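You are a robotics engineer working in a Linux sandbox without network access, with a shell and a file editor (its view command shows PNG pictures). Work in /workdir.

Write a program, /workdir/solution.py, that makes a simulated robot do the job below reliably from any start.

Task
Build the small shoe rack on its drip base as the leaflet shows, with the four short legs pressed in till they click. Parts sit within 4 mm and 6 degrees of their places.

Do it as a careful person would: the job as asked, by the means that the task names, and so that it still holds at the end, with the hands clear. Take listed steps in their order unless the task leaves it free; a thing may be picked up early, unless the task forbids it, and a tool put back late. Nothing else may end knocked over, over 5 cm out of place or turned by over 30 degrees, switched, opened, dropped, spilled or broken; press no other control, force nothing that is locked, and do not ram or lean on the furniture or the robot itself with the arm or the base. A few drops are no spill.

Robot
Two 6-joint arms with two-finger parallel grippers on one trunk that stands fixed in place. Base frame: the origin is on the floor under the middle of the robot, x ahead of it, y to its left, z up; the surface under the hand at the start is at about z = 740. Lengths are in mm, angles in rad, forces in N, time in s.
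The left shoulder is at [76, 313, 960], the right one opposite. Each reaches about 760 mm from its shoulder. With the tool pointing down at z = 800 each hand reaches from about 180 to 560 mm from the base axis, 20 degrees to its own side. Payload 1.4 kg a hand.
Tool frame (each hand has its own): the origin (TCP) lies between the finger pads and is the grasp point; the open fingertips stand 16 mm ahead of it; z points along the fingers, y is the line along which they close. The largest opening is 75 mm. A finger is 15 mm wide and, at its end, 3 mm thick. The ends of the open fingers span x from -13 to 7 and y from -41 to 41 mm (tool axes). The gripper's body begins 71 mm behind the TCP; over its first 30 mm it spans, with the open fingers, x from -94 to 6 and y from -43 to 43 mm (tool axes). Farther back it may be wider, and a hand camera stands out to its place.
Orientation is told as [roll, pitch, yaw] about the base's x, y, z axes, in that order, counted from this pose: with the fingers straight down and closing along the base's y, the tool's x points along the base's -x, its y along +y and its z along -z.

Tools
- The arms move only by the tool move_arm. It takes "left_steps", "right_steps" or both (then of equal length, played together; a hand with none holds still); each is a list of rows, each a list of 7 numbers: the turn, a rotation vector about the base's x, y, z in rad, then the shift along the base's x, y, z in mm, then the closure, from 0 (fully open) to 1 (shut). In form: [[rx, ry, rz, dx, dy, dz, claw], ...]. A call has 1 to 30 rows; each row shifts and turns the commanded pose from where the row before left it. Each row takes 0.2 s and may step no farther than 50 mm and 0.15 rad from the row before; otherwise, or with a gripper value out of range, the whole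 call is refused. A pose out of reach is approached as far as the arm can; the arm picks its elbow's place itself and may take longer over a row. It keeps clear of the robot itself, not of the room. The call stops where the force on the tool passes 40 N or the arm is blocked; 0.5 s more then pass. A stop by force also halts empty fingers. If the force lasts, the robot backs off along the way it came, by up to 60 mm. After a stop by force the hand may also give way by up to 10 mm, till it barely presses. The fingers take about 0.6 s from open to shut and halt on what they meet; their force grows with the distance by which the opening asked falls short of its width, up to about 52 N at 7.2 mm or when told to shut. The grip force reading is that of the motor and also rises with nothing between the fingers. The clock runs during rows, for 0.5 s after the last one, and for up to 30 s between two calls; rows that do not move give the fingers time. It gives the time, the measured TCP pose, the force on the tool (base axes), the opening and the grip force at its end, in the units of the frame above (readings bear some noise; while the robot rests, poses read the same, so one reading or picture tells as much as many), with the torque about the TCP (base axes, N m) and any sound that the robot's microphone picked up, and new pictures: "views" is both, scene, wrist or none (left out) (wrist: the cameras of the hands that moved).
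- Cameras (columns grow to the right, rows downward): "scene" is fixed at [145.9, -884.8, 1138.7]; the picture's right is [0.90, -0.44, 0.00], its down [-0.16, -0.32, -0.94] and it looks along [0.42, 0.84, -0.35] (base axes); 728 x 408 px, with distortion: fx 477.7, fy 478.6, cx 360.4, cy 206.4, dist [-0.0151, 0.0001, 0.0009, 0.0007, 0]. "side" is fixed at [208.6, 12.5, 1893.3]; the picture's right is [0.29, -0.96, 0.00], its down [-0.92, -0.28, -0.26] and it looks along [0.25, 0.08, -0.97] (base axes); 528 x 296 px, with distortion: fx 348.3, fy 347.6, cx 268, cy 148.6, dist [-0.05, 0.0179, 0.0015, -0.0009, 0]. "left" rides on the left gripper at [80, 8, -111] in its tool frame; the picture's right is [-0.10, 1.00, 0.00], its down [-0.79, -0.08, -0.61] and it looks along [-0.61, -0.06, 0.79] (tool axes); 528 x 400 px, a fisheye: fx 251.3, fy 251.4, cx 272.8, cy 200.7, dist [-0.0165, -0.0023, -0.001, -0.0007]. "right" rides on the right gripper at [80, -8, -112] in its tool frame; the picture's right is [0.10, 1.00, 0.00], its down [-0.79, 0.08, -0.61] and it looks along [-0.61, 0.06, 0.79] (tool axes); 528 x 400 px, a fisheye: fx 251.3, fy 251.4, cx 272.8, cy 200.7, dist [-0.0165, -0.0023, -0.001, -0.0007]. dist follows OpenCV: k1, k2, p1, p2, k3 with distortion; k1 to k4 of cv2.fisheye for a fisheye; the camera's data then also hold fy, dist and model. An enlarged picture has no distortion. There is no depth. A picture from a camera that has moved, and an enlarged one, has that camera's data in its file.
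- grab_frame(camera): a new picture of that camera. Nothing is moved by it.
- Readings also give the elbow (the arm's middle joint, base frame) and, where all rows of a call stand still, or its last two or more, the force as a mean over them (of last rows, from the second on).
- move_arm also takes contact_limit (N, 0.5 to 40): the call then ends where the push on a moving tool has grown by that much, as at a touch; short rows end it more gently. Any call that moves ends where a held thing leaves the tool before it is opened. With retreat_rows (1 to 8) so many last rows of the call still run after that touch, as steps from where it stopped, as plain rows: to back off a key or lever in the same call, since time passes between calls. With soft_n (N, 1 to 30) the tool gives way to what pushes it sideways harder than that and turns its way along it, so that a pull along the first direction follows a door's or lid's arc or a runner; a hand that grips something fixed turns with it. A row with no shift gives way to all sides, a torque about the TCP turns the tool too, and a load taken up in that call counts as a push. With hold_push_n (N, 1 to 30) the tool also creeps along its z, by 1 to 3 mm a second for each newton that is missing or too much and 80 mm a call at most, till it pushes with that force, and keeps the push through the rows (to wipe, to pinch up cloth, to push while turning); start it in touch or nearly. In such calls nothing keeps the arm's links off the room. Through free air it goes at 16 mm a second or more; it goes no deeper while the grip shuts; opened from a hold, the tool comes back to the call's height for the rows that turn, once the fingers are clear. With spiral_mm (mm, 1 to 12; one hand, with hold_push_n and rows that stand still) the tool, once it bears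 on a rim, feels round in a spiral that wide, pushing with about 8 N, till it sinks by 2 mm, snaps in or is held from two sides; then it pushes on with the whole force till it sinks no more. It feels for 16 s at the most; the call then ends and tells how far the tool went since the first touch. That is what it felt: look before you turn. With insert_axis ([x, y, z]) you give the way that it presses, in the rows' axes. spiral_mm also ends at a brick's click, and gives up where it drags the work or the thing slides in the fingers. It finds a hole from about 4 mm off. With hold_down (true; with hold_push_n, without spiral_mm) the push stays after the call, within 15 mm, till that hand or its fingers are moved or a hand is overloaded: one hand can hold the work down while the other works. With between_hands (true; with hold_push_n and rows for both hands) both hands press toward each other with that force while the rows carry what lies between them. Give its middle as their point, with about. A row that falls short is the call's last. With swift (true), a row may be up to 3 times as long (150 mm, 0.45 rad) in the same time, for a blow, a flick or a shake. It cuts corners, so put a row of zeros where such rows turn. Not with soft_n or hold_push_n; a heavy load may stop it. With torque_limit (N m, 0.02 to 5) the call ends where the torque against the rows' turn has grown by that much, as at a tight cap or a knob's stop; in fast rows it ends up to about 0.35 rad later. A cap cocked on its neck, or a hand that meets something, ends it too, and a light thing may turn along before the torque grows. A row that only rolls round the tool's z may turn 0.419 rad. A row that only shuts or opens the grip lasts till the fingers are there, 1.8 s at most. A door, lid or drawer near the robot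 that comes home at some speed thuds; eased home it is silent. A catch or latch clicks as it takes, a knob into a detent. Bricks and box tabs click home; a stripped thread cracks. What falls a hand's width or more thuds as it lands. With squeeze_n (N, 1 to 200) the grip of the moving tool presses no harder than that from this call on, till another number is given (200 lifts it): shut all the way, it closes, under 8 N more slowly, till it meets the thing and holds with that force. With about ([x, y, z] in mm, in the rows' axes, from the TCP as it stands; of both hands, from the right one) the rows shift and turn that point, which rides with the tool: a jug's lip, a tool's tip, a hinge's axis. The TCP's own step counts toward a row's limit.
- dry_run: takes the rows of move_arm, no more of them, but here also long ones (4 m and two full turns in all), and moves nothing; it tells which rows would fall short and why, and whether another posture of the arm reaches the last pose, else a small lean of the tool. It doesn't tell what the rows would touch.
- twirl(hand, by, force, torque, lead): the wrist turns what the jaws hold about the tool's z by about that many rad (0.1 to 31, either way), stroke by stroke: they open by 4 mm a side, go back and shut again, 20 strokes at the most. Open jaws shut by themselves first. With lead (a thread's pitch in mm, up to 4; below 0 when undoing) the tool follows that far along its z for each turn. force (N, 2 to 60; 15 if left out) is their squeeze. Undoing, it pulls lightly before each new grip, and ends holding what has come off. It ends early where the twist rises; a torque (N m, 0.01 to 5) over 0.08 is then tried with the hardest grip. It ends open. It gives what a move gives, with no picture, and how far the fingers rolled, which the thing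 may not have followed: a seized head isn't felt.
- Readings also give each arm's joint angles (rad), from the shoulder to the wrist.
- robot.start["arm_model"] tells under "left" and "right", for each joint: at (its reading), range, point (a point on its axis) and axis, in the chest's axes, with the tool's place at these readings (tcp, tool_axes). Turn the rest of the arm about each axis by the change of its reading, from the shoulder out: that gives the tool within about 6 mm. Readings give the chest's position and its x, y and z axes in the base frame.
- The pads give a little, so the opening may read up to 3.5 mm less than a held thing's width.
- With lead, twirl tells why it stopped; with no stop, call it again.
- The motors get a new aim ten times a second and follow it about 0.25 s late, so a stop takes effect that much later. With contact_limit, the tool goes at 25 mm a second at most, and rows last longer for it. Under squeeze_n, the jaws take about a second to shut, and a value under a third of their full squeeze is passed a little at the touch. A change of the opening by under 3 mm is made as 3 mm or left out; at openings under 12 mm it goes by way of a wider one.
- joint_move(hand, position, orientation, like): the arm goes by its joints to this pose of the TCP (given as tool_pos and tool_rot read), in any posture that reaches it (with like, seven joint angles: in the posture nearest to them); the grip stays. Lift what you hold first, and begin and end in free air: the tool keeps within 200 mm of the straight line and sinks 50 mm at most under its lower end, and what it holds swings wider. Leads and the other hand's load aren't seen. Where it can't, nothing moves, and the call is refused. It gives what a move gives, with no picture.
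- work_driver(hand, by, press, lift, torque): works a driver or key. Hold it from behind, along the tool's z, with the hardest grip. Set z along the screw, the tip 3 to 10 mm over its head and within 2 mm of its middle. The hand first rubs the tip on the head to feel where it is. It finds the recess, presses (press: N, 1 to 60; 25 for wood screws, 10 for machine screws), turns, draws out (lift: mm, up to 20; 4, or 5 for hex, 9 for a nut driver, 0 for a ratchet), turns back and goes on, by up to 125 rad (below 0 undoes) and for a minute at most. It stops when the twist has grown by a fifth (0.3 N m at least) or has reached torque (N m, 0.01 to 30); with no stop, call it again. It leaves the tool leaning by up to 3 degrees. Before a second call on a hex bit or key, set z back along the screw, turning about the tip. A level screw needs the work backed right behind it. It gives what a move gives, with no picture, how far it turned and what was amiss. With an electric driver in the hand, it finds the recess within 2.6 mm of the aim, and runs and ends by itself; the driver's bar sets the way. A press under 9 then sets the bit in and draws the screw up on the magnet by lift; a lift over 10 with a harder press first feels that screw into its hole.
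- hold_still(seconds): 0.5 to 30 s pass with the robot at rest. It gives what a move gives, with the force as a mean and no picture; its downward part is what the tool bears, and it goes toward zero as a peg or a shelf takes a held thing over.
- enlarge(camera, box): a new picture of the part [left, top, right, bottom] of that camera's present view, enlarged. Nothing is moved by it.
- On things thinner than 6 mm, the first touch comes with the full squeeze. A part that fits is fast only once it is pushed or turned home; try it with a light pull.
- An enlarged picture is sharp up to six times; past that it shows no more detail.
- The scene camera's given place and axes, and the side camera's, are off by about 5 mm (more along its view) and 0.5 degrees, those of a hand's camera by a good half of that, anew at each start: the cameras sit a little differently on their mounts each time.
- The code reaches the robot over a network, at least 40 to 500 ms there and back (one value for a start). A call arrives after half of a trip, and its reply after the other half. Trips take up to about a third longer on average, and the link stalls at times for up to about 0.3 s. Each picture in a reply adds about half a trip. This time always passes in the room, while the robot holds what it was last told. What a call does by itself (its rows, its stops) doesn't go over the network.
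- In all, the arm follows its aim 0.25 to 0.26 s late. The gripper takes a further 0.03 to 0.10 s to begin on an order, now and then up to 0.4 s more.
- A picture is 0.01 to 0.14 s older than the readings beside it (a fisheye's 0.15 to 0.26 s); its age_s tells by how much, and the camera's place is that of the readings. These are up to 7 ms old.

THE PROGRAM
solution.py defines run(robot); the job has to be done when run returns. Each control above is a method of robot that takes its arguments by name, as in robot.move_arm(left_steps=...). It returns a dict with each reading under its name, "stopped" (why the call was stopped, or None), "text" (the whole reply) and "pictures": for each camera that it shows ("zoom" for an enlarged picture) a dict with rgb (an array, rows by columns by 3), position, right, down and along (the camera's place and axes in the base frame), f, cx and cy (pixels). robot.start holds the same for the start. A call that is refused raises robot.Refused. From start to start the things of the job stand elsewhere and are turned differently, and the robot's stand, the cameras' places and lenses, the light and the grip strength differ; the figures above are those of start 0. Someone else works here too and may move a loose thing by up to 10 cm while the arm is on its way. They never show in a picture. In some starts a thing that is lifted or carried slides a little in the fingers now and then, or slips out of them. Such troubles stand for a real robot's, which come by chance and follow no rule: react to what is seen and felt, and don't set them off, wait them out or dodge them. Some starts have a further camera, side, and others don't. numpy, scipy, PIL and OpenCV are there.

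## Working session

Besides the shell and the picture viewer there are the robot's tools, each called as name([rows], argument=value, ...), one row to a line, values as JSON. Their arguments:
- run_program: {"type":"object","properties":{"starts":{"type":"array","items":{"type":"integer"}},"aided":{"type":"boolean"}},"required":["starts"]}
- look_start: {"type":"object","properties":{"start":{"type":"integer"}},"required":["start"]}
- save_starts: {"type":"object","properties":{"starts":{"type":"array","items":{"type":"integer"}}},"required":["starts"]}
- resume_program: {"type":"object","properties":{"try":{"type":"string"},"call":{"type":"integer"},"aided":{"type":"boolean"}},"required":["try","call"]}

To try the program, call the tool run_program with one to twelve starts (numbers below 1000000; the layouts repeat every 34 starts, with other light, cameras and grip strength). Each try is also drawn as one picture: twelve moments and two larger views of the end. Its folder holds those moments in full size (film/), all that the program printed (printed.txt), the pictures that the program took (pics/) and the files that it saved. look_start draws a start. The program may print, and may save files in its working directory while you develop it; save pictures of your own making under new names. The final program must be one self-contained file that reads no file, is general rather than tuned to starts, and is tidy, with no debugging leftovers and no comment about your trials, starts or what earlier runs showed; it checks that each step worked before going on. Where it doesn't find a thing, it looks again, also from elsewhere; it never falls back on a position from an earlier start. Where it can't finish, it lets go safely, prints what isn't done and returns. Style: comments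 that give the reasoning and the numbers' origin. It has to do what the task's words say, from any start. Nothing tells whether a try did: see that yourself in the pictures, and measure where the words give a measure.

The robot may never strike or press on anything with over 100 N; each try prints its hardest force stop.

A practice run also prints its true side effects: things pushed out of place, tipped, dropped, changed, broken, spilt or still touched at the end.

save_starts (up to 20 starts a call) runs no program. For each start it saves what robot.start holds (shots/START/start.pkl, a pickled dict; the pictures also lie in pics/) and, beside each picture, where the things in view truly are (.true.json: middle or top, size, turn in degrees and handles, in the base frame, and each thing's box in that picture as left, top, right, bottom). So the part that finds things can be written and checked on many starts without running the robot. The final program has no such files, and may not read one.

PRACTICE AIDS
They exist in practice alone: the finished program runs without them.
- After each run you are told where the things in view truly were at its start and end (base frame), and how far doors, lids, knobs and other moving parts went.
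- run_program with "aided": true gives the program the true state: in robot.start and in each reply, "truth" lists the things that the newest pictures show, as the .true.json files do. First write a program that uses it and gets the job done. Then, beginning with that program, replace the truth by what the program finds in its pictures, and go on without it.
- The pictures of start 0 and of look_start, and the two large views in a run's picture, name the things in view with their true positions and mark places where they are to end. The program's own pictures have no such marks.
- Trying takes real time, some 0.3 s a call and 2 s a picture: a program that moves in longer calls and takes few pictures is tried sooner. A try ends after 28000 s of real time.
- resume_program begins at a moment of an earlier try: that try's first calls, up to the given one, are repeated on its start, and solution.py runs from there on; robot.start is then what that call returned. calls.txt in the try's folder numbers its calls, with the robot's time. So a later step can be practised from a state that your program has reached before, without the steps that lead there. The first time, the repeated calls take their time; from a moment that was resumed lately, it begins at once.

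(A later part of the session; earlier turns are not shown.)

```bash
cd /workdir; wc -l src/*.py; cat src/a_geom.py src/b_shapes.py
```

```text
   184 src/a_geom.py
   296 src/b_shapes.py
   528 src/c_vision.py
   241 src/d_arm.py
   273 src/e_plan.py
   520 src/f_scene.py
   567 src/g_job.py
  2609 total
import contextlib
import itertools

import cv2
import numpy as np
from scipy.sparse.csgraph import dijkstra
from scipy.spatial import ConvexHull
from scipy.spatial.distance import cdist
from scipy.spatial.transform import Rotation

# ------------------------------------------------------------------------------------------------
# Poses: 4 x 4 matrices, in mm and rad. A twist is a small change: [shift, turn] in a thing's axes.
# ------------------------------------------------------------------------------------------------
DEG = np.pi / 180
EX, EY, EZ = np.eye(3)
DOWN = np.diag([-1.0, 1.0, -1.0])  # the tool's axes with the fingers straight down
TABLE = 740.0                      # height of the table top, from the robot's description


def rot_x(a):
    return np.array([[1, 0, 0], [0, np.cos(a), -np.sin(a)], [0, np.sin(a), np.cos(a)]])


def rot_y(a):
    return np.array([[np.cos(a), 0, np.sin(a)], [0, 1, 0], [-np.sin(a), 0, np.cos(a)]])


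def rot_z(a):
    return np.array([[np.cos(a), -np.sin(a), 0], [np.sin(a), np.cos(a), 0], [0, 0, 1]])


def turn(vector):
    return Rotation.from_rotvec(np.array(vector, float)).as_matrix()


def turn_vector(R):
    return Rotation.from_matrix(R).as_rotvec()


def pose(R=None, p=None):
    T = np.eye(4)
    if R is not None:
        T[:3, :3] = R
    if p is not None:
        T[:3, 3] = p
    return T


def shift(x, y, z):
    return pose(p=[x, y, z])


def on_table(x, y, yaw):
    return pose(rot_z(yaw), [x, y, TABLE])


def inv(T):
    return pose(T[:3, :3].T, -T[:3, :3].T @ T[:3, 3])


def apply(T, points):
    return np.asarray(points, float) @ T[:3, :3].T + T[:3, 3]


def placed(poses, balls):
    """Balls (x, y, z, radius) given in a thing's axes, in the robot's axes for each of a stack of its poses."""
    middles = balls[:, :3] @ poses[:, :3, :3].transpose(0, 2, 1) + poses[:, None, :3, 3]
    return np.concatenate([middles, np.broadcast_to(balls[:, 3:], middles.shape[:2] + (1,))], 2)


def twist(v):
    return pose(turn(v[3:]), v[:3])


def untwist(T):
    return np.r_[T[:3, 3], turn_vector(T[:3, :3])]


def moved(T, v):
    """Poses shifted by v[:3] and turned by v[3:] about their own origins, both in the robot's axes."""
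    T = T.copy()
    T[..., :3, :3] = turn(v[..., 3:]) @ T[..., :3, :3]
    T[..., :3, 3] += v[..., :3]
    return T


def way(A, B):
    """The v for which moved(A, v) is B."""
    return np.r_[B[:3, 3] - A[:3, 3], turn_vector(B[:3, :3] @ A[:3, :3].T)]


def raised(T, height):
    return shift(0, 0, height) @ T


def norm(v):
    return np.sqrt(np.einsum("...i,...i", v, v))


def unit(v):
    v = np.asarray(v, float)
    return v / (norm(v)[..., None] + 1e-12)


def yaw_of(T):
    return np.arctan2(T[1, 0], T[0, 0])


def wrap(a, period=2 * np.pi):
    return (a + period / 2) % period - period / 2


def spread(x, y, z, rx, ry, rz):
    """Standard deviations of a twist, given in mm and degrees. A zero holds that part fixed."""
    return np.array([x, y, z, rx * DEG, ry * DEG, rz * DEG])


def aim(yaw, tilt, roll=0.0):
    """Tool axes: the fingers lean by tilt toward the heading yaw, and by roll across it."""
    return rot_z(yaw) @ rot_y(-tilt) @ rot_x(roll) @ DOWN


# ------------------------------------------------------------------------------------------------
# The arm. Link lengths and ranges are those of robot.start["arm_model"]. Joint order here: yaw,
# shoulder, elbow, wrist pitch, wrist yaw, roll, with the same signs on both arms.
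# ------------------------------------------------------------------------------------------------
SIDE = {"left": 1, "right": -1}
UPPER_ARM, FOREARM, FOREARM_RISE = 264.0, np.hypot(245, 60), np.arctan2(60, 245)
JOINT_AXES = 2, 1, 1, 1, 0, 2
JOINT_LOW = np.array([-2.58, -1.536, FOREARM_RISE + 0.25, -1.536, -1.536, -2.059])  # elbow kept bent
JOINT_HIGH = np.array([2.58, 2.059, 3.054, 1.536, 1.536, 2.059])


def arm_foot(side):
    return np.array([60.0, 300.0 * SIDE[side], 960.0])


def arm_frames(q, side):
    """Frames of the six joints and, last, of the tool, for one set of joint angles or a stack."""
    places = arm_foot(side), [20, 0, 0], [0, 0, UPPER_ARM], [245, 0, 60], [0, 0, -74], [0, 0, 0]
    angles, links = q - np.array([0, 0, 1, 1, 0, 0]) * np.pi / 2, []
    for k, (place, axis) in enumerate(zip(places, JOINT_AXES)):
        link, i, j = np.tile(shift(*place), angles.shape[:-1] + (1, 1)), (axis + 1) % 3, (axis + 2) % 3
        link[..., i, i] = link[..., j, j] = np.cos(angles[..., k])
        link[..., j, i], link[..., i, j] = np.sin(angles[..., k]), -np.sin(angles[..., k])
        links.append(link)
    return list(itertools.accumulate(links + [pose(DOWN, [-44, 0, -166.3])], np.matmul))


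def jacobian(frames):
    """The tool's shift and turn (rows) for one rad of each joint (columns)."""
    axes = np.stack([F[..., :3, k] for F, k in zip(frames, JOINT_AXES)], -1)
    levers = np.stack([frames[-1][..., :3, 3] - F[..., :3, 3] for F in frames[:6]], -1)
    return np.concatenate([np.cross(axes, levers, axis=-2), axes], -2)


def forward(q, side):
    return arm_frames(q, side)[-1]


def inverse(T, side):
    """Joint angles for one tool pose or a stack of them. Out of reach, the elbow comes out straight."""
    x, z = T[..., :3, 0], T[..., :3, 2]
    wrist = T[..., :3, 3] - 166.3 * z - 44 * x - arm_foot(side)
    yaw = np.arctan2(wrist[..., 1], wrist[..., 0])
    c, s = np.cos(yaw), np.sin(yaw)
    z_out, z_across = c * z[..., 0] + s * z[..., 1], c * z[..., 1] - s * z[..., 0]
    x_out, x_across = c * x[..., 0] + s * x[..., 1], c * x[..., 1] - s * x[..., 0]
    wrist_yaw = np.arcsin(np.clip(z_across, -1, 1))
    pitch = np.arctan2(-z_out, -z[..., 2])
    cp, sp = np.cos(pitch), np.sin(pitch)
    roll = np.arctan2(-np.cos(wrist_yaw) * x_across - np.sin(wrist_yaw) * (sp * x_out + cp * x[..., 2]),
                      sp * x[..., 2] - cp * x_out)
    out, up = np.hypot(wrist[..., 0], wrist[..., 1]) - 20 + 74 * sp, wrist[..., 2] + 74 * cp
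    bend = np.arccos(np.clip((out**2 + up**2 - UPPER_ARM**2 - FOREARM**2) / (2 * UPPER_ARM * FOREARM), -1, 1))
    shoulder = np.arctan2(out, up) - np.arctan2(FOREARM * np.sin(bend), UPPER_ARM + FOREARM * np.cos(bend))
    elbow = bend + FOREARM_RISE
    return np.stack([yaw, shoulder, elbow, pitch + np.pi - shoulder - elbow, wrist_yaw, roll], -1)


def read_pose(reply, side):
    roll, pitch, yaw = reply[side + "_tool_rot"]
    return pose(rot_z(yaw) @ rot_y(pitch) @ rot_x(roll) @ DOWN, reply[side + "_tool_pos"])


# ------------------------------------------------------------------------------------------------
# Shapes. Overall sizes are the parts' stated ones; the details were measured in enlarged pictures.
# ------------------------------------------------------------------------------------------------
SOCKET_X, SOCKET_Y = 155.0, 70.0   # sockets of the base, from its middle; bars and handles span 2 x 70
BOSS_TOP = 28.0
LEG, POST, PEG_R = 60.0, 130.0, 6.0
BAR_HEIGHT, POCKET_FLOOR, POCKET_PITCH = 44.0, 24.0, 40.0
ROD, ROD_R, ROD_PITCH = 317.0, 5.0, 38.0
HOOP_TOP, HOOP_R, HOOP_BEND, HOOP_PEG = 67.0, 7.3, 20.0, 24.0
HOLDER_TOP, HOLDER_FLOOR = 22.0, 6.0
HOLDER_ROWS = {"leg": -90.0, "post": 90.0, "handle": (-35.0, 30.0)}


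def pierces(low, high, rays, reach):
    """Whether rays from the origin enter the boxes from low to high within that reach."""
    enter = 0
    for k in range(3):
        a, b = low[..., k] / rays[..., k], high[..., k] / rays[..., k]
        enter, reach = np.maximum(enter, np.minimum(a, b)), np.minimum(reach, np.maximum(a, b))
    return enter < reach


class Shape:
    """A thing as sample points on its edges (to fit pictures) and as solids (to hide and to hit).

    A sample holds: place, direction of the edge, radius (0 for a sharp edge; else the place lies on
    the axis of a tube and the sign picks one of its two outlines), length in mm, weight.
    """

    def __init__(self):
        self.edges, self.tubes, self.boxes = np.zeros((0, 9)), np.zeros((0, 7)), np.zeros((0, 2, 3))

    def _add(self, places, directions, radius, length, weight):
        n = len(places)
        rows = np.c_[places, np.broadcast_to(directions, (n, 3)), np.tile([radius, length, weight], (n, 1))]
        self.edges = np.r_[self.edges, rows]

    def line(self, a, b, n, weight=1.0, radius=0.0):
        a, b = np.array(a, float), np.array(b, float)
        self._add(a + np.outer((np.arange(n) + 0.5) / n, b - a), unit(b - a), radius, norm(b - a) / n, weight)

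    def ring(self, middle, radius, n, weight=1.0, axes=(EX, EY)):
        t = np.arange(n) * 2 * np.pi / n
        self._add(np.array(middle) + radius * np.c_[np.cos(t), np.sin(t)] @ axes,
                  np.c_[-np.sin(t), np.cos(t)] @ axes, 0, 2 * np.pi * radius / n, weight)

    def tube(self, a, b, radius, n, weight=1.0, short=0.0):
        """The solid ends `short` before b, so that it doesn't hide the mouth of a socket there."""
        for sign in (1, -1):
            self.line(a, b, n, weight, sign * radius)
        self.tubes = np.r_[self.tubes, [np.r_[a, b - short * unit(np.subtract(b, a)), radius]]]

    def box(self, a, b):
        self.boxes = np.r_[self.boxes, [[np.minimum(a, b), np.maximum(a, b)]]]

    def finish(self, balls=()):
        """Adds the bounds, and balls (x, y, z, radius) that stand for the thing while it is carried."""
        ends = self.tubes[:, :6].reshape(-1, 2, 3)
        pad = self.tubes[:, None, 6:] * np.sqrt(1 - unit(ends[:, 1:] - ends[:, :1]) ** 2)
        corners = np.r_[ends - pad, ends + pad, self.boxes].reshape(-1, 3)
        self.low, self.high = corners.min(0), corners.max(0)
        self.balls = np.array([np.r_[a + (b - a) * along / norm(b - a), r] for (a, b), r in zip(ends, self.tubes[:, 6])
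                               for along in np.linspace(min(r, norm(b - a) / 2), max(norm(b - a) - r, norm(b - a) / 2),
                                                        1 + int(norm(b - a) / 12))] + list(balls))
        return self

    def outline(self, eye):
        """The samples' places as seen from eye: a tube's outline depends on the line of sight."""
        place, along, radius = self.edges[:, :3], self.edges[:, 3:6], self.edges[:, 6:7]
        out = eye - place
        out -= along * (out * along).sum(1, keepdims=True)
        sine = np.minimum(abs(radius) / (norm(out)[:, None] + 1e-9), 1)
        out = unit(out)
        return place + abs(radius) * sine * out + radius * np.sqrt(1 - sine**2) * np.cross(along, out)

    def hides(self, eye, points, skin=0.3):
        """Which points lie behind the solids, shrunk by skin so that they don't hide their own edges."""
        hidden = np.zeros(len(points), bool)
        reach, rays = norm(points - eye) - 0.8, unit(points - eye) + 1e-9
        near = pierces(self.low - eye, self.high - eye, rays, reach)
        if not near.any():
            return hidden
        reach, rays = reach[near, None], rays[near]
        hit = pierces(self.boxes[:, 0] + skin - eye, self.boxes[:, 1] - skin - eye, rays[:, None], reach).any(1)
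        axis, start = self.tubes[:, 3:6] - self.tubes[:, :3], eye - self.tubes[:, :3]
        length, axis = norm(axis), unit(axis)
        height, slope = (start * axis).sum(1), rays @ axis.T
        A, B = 1 - slope**2 + 1e-9, rays @ start.T - height * slope
        root = B * B - A * ((start**2).sum(1) - height**2 - (self.tubes[:, 6] - skin) ** 2)
        root = np.sqrt(np.maximum(root, 0))
        a, b = (skin - height) / slope, (length - skin - height) / slope
        enter, leave = np.maximum((-B - root) / A, np.minimum(a, b)), np.minimum((root - B) / A, np.maximum(a, b))
        hidden[near] = hit | (np.maximum(enter, 0) < np.minimum(leave, reach)).any(1)
        return hidden

    def distance(self, points):
        """Distance of each point from the solids; below zero inside."""
        q = np.maximum(self.boxes[:, 0] - points[:, None], points[:, None] - self.boxes[:, 1])
        to_boxes = norm(np.maximum(q, 0)) + np.minimum(q.max(2), 0)
        axis, start = self.tubes[:, 3:6] - self.tubes[:, :3], points[:, None] - self.tubes[:, :3]
        length, height = norm(axis), (start * unit(axis)).sum(2)
        out = np.sqrt(np.maximum((start**2).sum(2) - height**2, 0)) - self.tubes[:, 6]
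        over = np.maximum(-height, height - length)
        to_tubes = np.hypot(np.maximum(out, 0), np.maximum(over, 0)) + np.minimum(np.maximum(out, over), 0)
        return np.c_[to_boxes, to_tubes].min(1)


def base_shape(rim=14.0, wall=5.0, floor=8.0, inset=0.4, boss=12.0, hole=6.3, cone=7.9, sink=1.2):
    """Origin under the middle, x along the long side."""
    s, X, Y = Shape(), 180 - inset, 95 - inset
    s.box([-X, -Y, 0], [X, Y, floor])
    for k in (-1, 1):
        s.box([-X, k * Y, 0], [X, k * (Y - wall), rim - 1])
        s.box([k * X, -Y, 0], [k * (X - wall), Y, rim - 1])
        for d, z, weight in ((0, inset, 1), (0, rim, 1), (wall, rim, 0.3)):
            s.line([d - X, k * (Y - d), z], [X - d, k * (Y - d), z], 44, weight)
            s.line([k * (X - d), d - Y, z], [k * (X - d), Y - d, z], 26, weight)
        for y in (-SOCKET_Y, SOCKET_Y):
            x = k * SOCKET_X
            s.tube([x, y, floor], [x, y, BOSS_TOP], boss, 5, 0.6, short=3)
            s.ring([x, y, BOSS_TOP], boss, 20, 0.8)
            s.ring([x, y, BOSS_TOP], cone, 14, 0.3)
            s.ring([x, y, BOSS_TOP - sink], hole, 14)
    return s.finish()


def bar_shape(tube=11.0, half=11.0, end=62.0, under=12.3, teeth=36.5, wall_top=35.0, wall=-5.7, gap=5.4,
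              hole=6.6, sink=2.8, cone=9.3):
    """Origin under the middle, y along the bar; the three pockets open toward +x."""
    s, floor = Shape(), POCKET_FLOOR
    for y in (-SOCKET_Y, SOCKET_Y):
        s.tube([0, y, 0], [0, y, BAR_HEIGHT], tube, 12, short=4)
        s.ring([0, y, 0], tube, 20)
        s.ring([0, y, BAR_HEIGHT], tube, 20)
        s.ring([0, y, BAR_HEIGHT], cone, 14, 0.2)
        s.ring([0, y, BAR_HEIGHT - sink], hole, 14, 0.8)
    s.box([-half, -end, under], [half, end, floor])
    s.box([-half, -end, floor], [wall, end, wall_top])
    for x, z in ((half, under), (-half, under), (-half, wall_top)):
        s.line([x, -end, z], [x, end, z], 26)
    sides = [-end]
    for y in (-POCKET_PITCH, 0, POCKET_PITCH):
        sides += [y - gap, y + gap]
        for x, z in ((half, floor), (wall, wall_top)):
            s.line([x, y - gap, z], [x, y + gap, z], 3, 0.6)
        for k in (-gap, gap):
            s.line([half, y + k, floor], [half, y + k, teeth - 2], 3, 0.5)
            s.line([half, y + k, teeth - 2], [wall, y + k, teeth - 2], 4, 0.5)
    sides.append(end)
    for a, b in zip(sides[::2], sides[1::2]):  # the teeth between the pockets, with 2 mm chamfers
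        s.box([wall, a, floor], [half, b, teeth - 2])
        s.box([wall, a + 2, floor], [half, b - 2, teeth])
        s.line([half, a + 2, teeth], [half, b - 2, teeth], 5)
    return s.finish([[0, y, floor, 13] for y in np.linspace(-52, 52, 9)])


def peg_shape(length):
    """A leg or a post: origin at the lower end, z along it. Its ends have 1 mm chamfers."""
    s = Shape()
    s.tube([0, 0, 0.5], [0, 0, length - 0.5], PEG_R, int(length / 3))
    for z in (0.5, length - 0.5):
        s.ring([0, 0, z], PEG_R - 0.1, 16, 2)
    return s.finish()


def rod_shape():
    """Origin in the middle, y along it."""
    s = Shape()
    s.tube([0, -ROD / 2, 0], [0, ROD / 2, 0], ROD_R, 50)
    for k in (-1, 1):
        s.ring([0, k * (ROD / 2 - 0.4), 0], ROD_R - 0.1, 18, 3, axes=(EX, EZ))
    return s.finish()


def handle_shape():
    """Origin midway between the lower ends of its two pegs, y along the grip."""
    s, t = Shape(), np.linspace(0, np.pi / 2, 7)
    for k in (-1, 1):
        y = k * SOCKET_Y
        s.tube([0, y, 0.5], [0, y, HOOP_PEG], PEG_R, 8)
        s.ring([0, y, 0.5], PEG_R - 0.1, 14)
        s.ring([0, y, HOOP_PEG], HOOP_R, 10, 0.3)
        s.tube([0, y, HOOP_PEG], [0, y, HOOP_TOP - HOOP_BEND], HOOP_R, 7)
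        bend = np.c_[0 * t, y - k * HOOP_BEND * (1 - np.cos(t)), HOOP_TOP - HOOP_BEND * (1 - np.sin(t))]
        for a, b in zip(bend, bend[1:]):
            s.tube(a, b, HOOP_R, 1)
    s.tube([0, HOOP_BEND - SOCKET_Y, HOOP_TOP], [0, SOCKET_Y - HOOP_BEND, HOOP_TOP], HOOP_R, 24)
    return s.finish()


def holder_shape(X=115.0, Y=95.0):
    """The wooden block with legs, handles and posts. Origin under the middle, +x toward the posts."""
    s = Shape()
    s.box([-X, -Y, 0], [X, Y, HOLDER_TOP])
    for k in (-1, 1):
        for z, weight in ((0, 0.4), (HOLDER_TOP, 0.8)):
            s.line([-X, k * Y, z], [X, k * Y, z], 30, weight)
            s.line([k * X, -Y, z], [k * X, Y, z], 26, weight)
    return s.finish()


def card_shape(left=310.3, right=-109.7, low=-46.0, high=256.0, w=64.8, h=34.0):
    """The leaflet's A3 card, facing -x. The origin is the middle of its dark picture, 2 w wide and 2 h high."""
    s = Shape()
    s.box([0, right, low], [10, left, high])
    for y, z, n in (((left, right), (low, high), 30), ((w, -w), (-h, h), 14)):
        for k in (0, 1):
            s.line([0, y[k], z[0]], [0, y[k], z[1]], n, 0.6)
            s.line([0, y[0], z[k]], [0, y[1], z[k]], n, 0.6)
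    return s.finish()


def block_shape(*boxes):
    """Room that the hands keep out of; it has no edges to fit."""
    s = Shape()
    for low, high in boxes:
        s.box(low, high)
    return s.finish()


# One finger as cross-sections in the tool's axes: z, least x, most x, thickness from the pad outward.
FINGER = np.array([[16.5, -1.8, 5.2, 3.45], [0, -17.5, 5.5, 6.2], [-11, -24.1, 6, 7.7], [-20, -29.7, 6, 11.35],
                   [-40, -43.4, 6, 19.7], [-55, -68, 6, 25.5], [-63, -88, 6, 28]])
# The camera in the tool's axes, as the start's pictures report it.
MOUNT = {"left": pose(turn([-0.4965, -0.5477, 1.6016]), [80.0, 7.8, -111.8]),
         "right": pose(turn([-0.5336, -0.4839, 1.4154]), [80.0, -7.8, -111.8])}


def finger_sections(z):
    return [np.interp(-z, -FINGER[:, 0], FINGER[:, k]) for k in (1, 2, 3)]


class HandShape(Shape):
    """The gripper at a given opening, in the tool's axes. Its edges are the fingers' outlines."""

    def __init__(self, opening):
        super().__init__()
        self.half = opening / 2
        for k in (-1, 1):
            z, back, front, thick = FINGER[:5].T
            outer, inner = np.c_[front, k * (self.half + thick), z], np.c_[back, k * self.half + 0 * z, z]
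            for chain in (outer, inner):
                for a, b in zip(chain, chain[1:]):
                    self.line(a, b, int(norm(b - a) / 2))
            self.line(outer[0], outer[0] * [1, 0, 1] + [0, k * self.half, 0], 4, 3)

    def hides(self, eye, points, skin=1.5):
        """Rays are tried against the cross-sections, grown by skin, and against the body behind them."""
        z = np.r_[np.arange(17.5, -62, -3.5), -64, -72, -82, -94, -104]
        back, front, thick = finger_sections(z)
        share = (z - eye[2]) / (points[:, 2:] - eye[2] + 1e-9)
        x, y = eye[0] + share * (points[:, :1] - eye[0]), abs(eye[1] + share * (points[:, 1:2] - eye[1]))
        finger = (x > back - skin) & (y > self.half - skin) & (y < self.half + thick + skin)
        body = (z < -63) & (x > -96) & (y < max(self.half + 30, 48))
        return ((finger | body) & (x < front + skin) & (share > 0) & (share < 1)).any(1)


class Balls:
    """An arm as the other arm's camera sees it."""

    def __init__(self, balls):
        self.middles, self.radii = balls[:, :3], balls[:, 3] + 2.5  # closes the gaps between the balls

    def hides(self, eye, points):
        along = unit(points - eye) @ (self.middles - eye).T
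        beside = ((self.middles - eye) ** 2).sum(1) - along**2
        return ((beside < self.radii**2) & (along > 0) & (along < norm(points - eye)[:, None] + self.radii)).any(1)


def hand_balls(opening):
    """The fingers, the gripper's body, the camera on its stick and the wrist as balls: x, y, z, radius."""
    balls = []
    for z in (13.5, 8, 2, -5, -13, -22, -33, -45, -56):
        back, front, thick = finger_sections(z)
        r = max(thick / 2, 3.0)
        for x in np.linspace(back + r, front - r, 2 if z > 0 else 3):
            balls += [[x, k * (opening + thick) / 2, z, r] for k in (-1, 1)]
    balls += [[-78, k * (opening / 2 + 14), -60, 13] for k in (-1, 1)]
    balls += [[x, y, -80, 19] for x in (-78, -44, -10) for y in (-32, 0, 32)]
    balls += [[x, 0, -122, 8] for x in (10, 30, 50, 66)] + [[87, k * 5, -120, 18] for k in (-1, 1)]
    return np.array(balls + [[-44, 0, -122, 38], [-44, 0, -166, 44]], float)


UPPER_ARM_BALLS = np.array([[0, 0, 0, 55], [0, 0, 70, 42], [0, 0, 130, 42], [0, 0, 195, 42]], float)
FOREARM_BALLS = np.array([[0, 0, 0, 52], [60, 0, 55, 42], [120, 0, 60, 40], [180, 0, 60, 40], [245, 0, 60, 50]], float)
WRIST_BALLS = np.array([[46, 0, -74, 38], [78, 0, -74, 39], [42, 0, -30, 36]], float)  # the motor that stands out there
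LINKS = len(UPPER_ARM_BALLS) + len(FOREARM_BALLS) + len(WRIST_BALLS)
SHAPES = {"base": base_shape(), "bar": bar_shape(), "leg": peg_shape(LEG), "post": peg_shape(POST),
          "rod": rod_shape(), "handle": handle_shape(), "holder": holder_shape(), "card": card_shape(),
          "rack": block_shape(([-180, -95, 0], [180, 95, 280])),  # the room that it takes up in the end
          "leaflet": block_shape(([-20, -110, 0], [185, 310, 5])),  # the foot on which the card leans back
          # the rods' rest: two notched cross-bars on a spine, with y along the rods
          "rest": block_shape(([-116, 98, 0], [116, 122, 19]), ([-116, -122, 0], [116, -98, 19]),
                              ([-12, -110, 0], [12, 110, 8]))}
WIDTH = {"base": 24.0, "bar": 22.0, "leg": 12.0, "post": 12.0, "rod": 10.0, "handle": 14.6}  # where they are gripped
```

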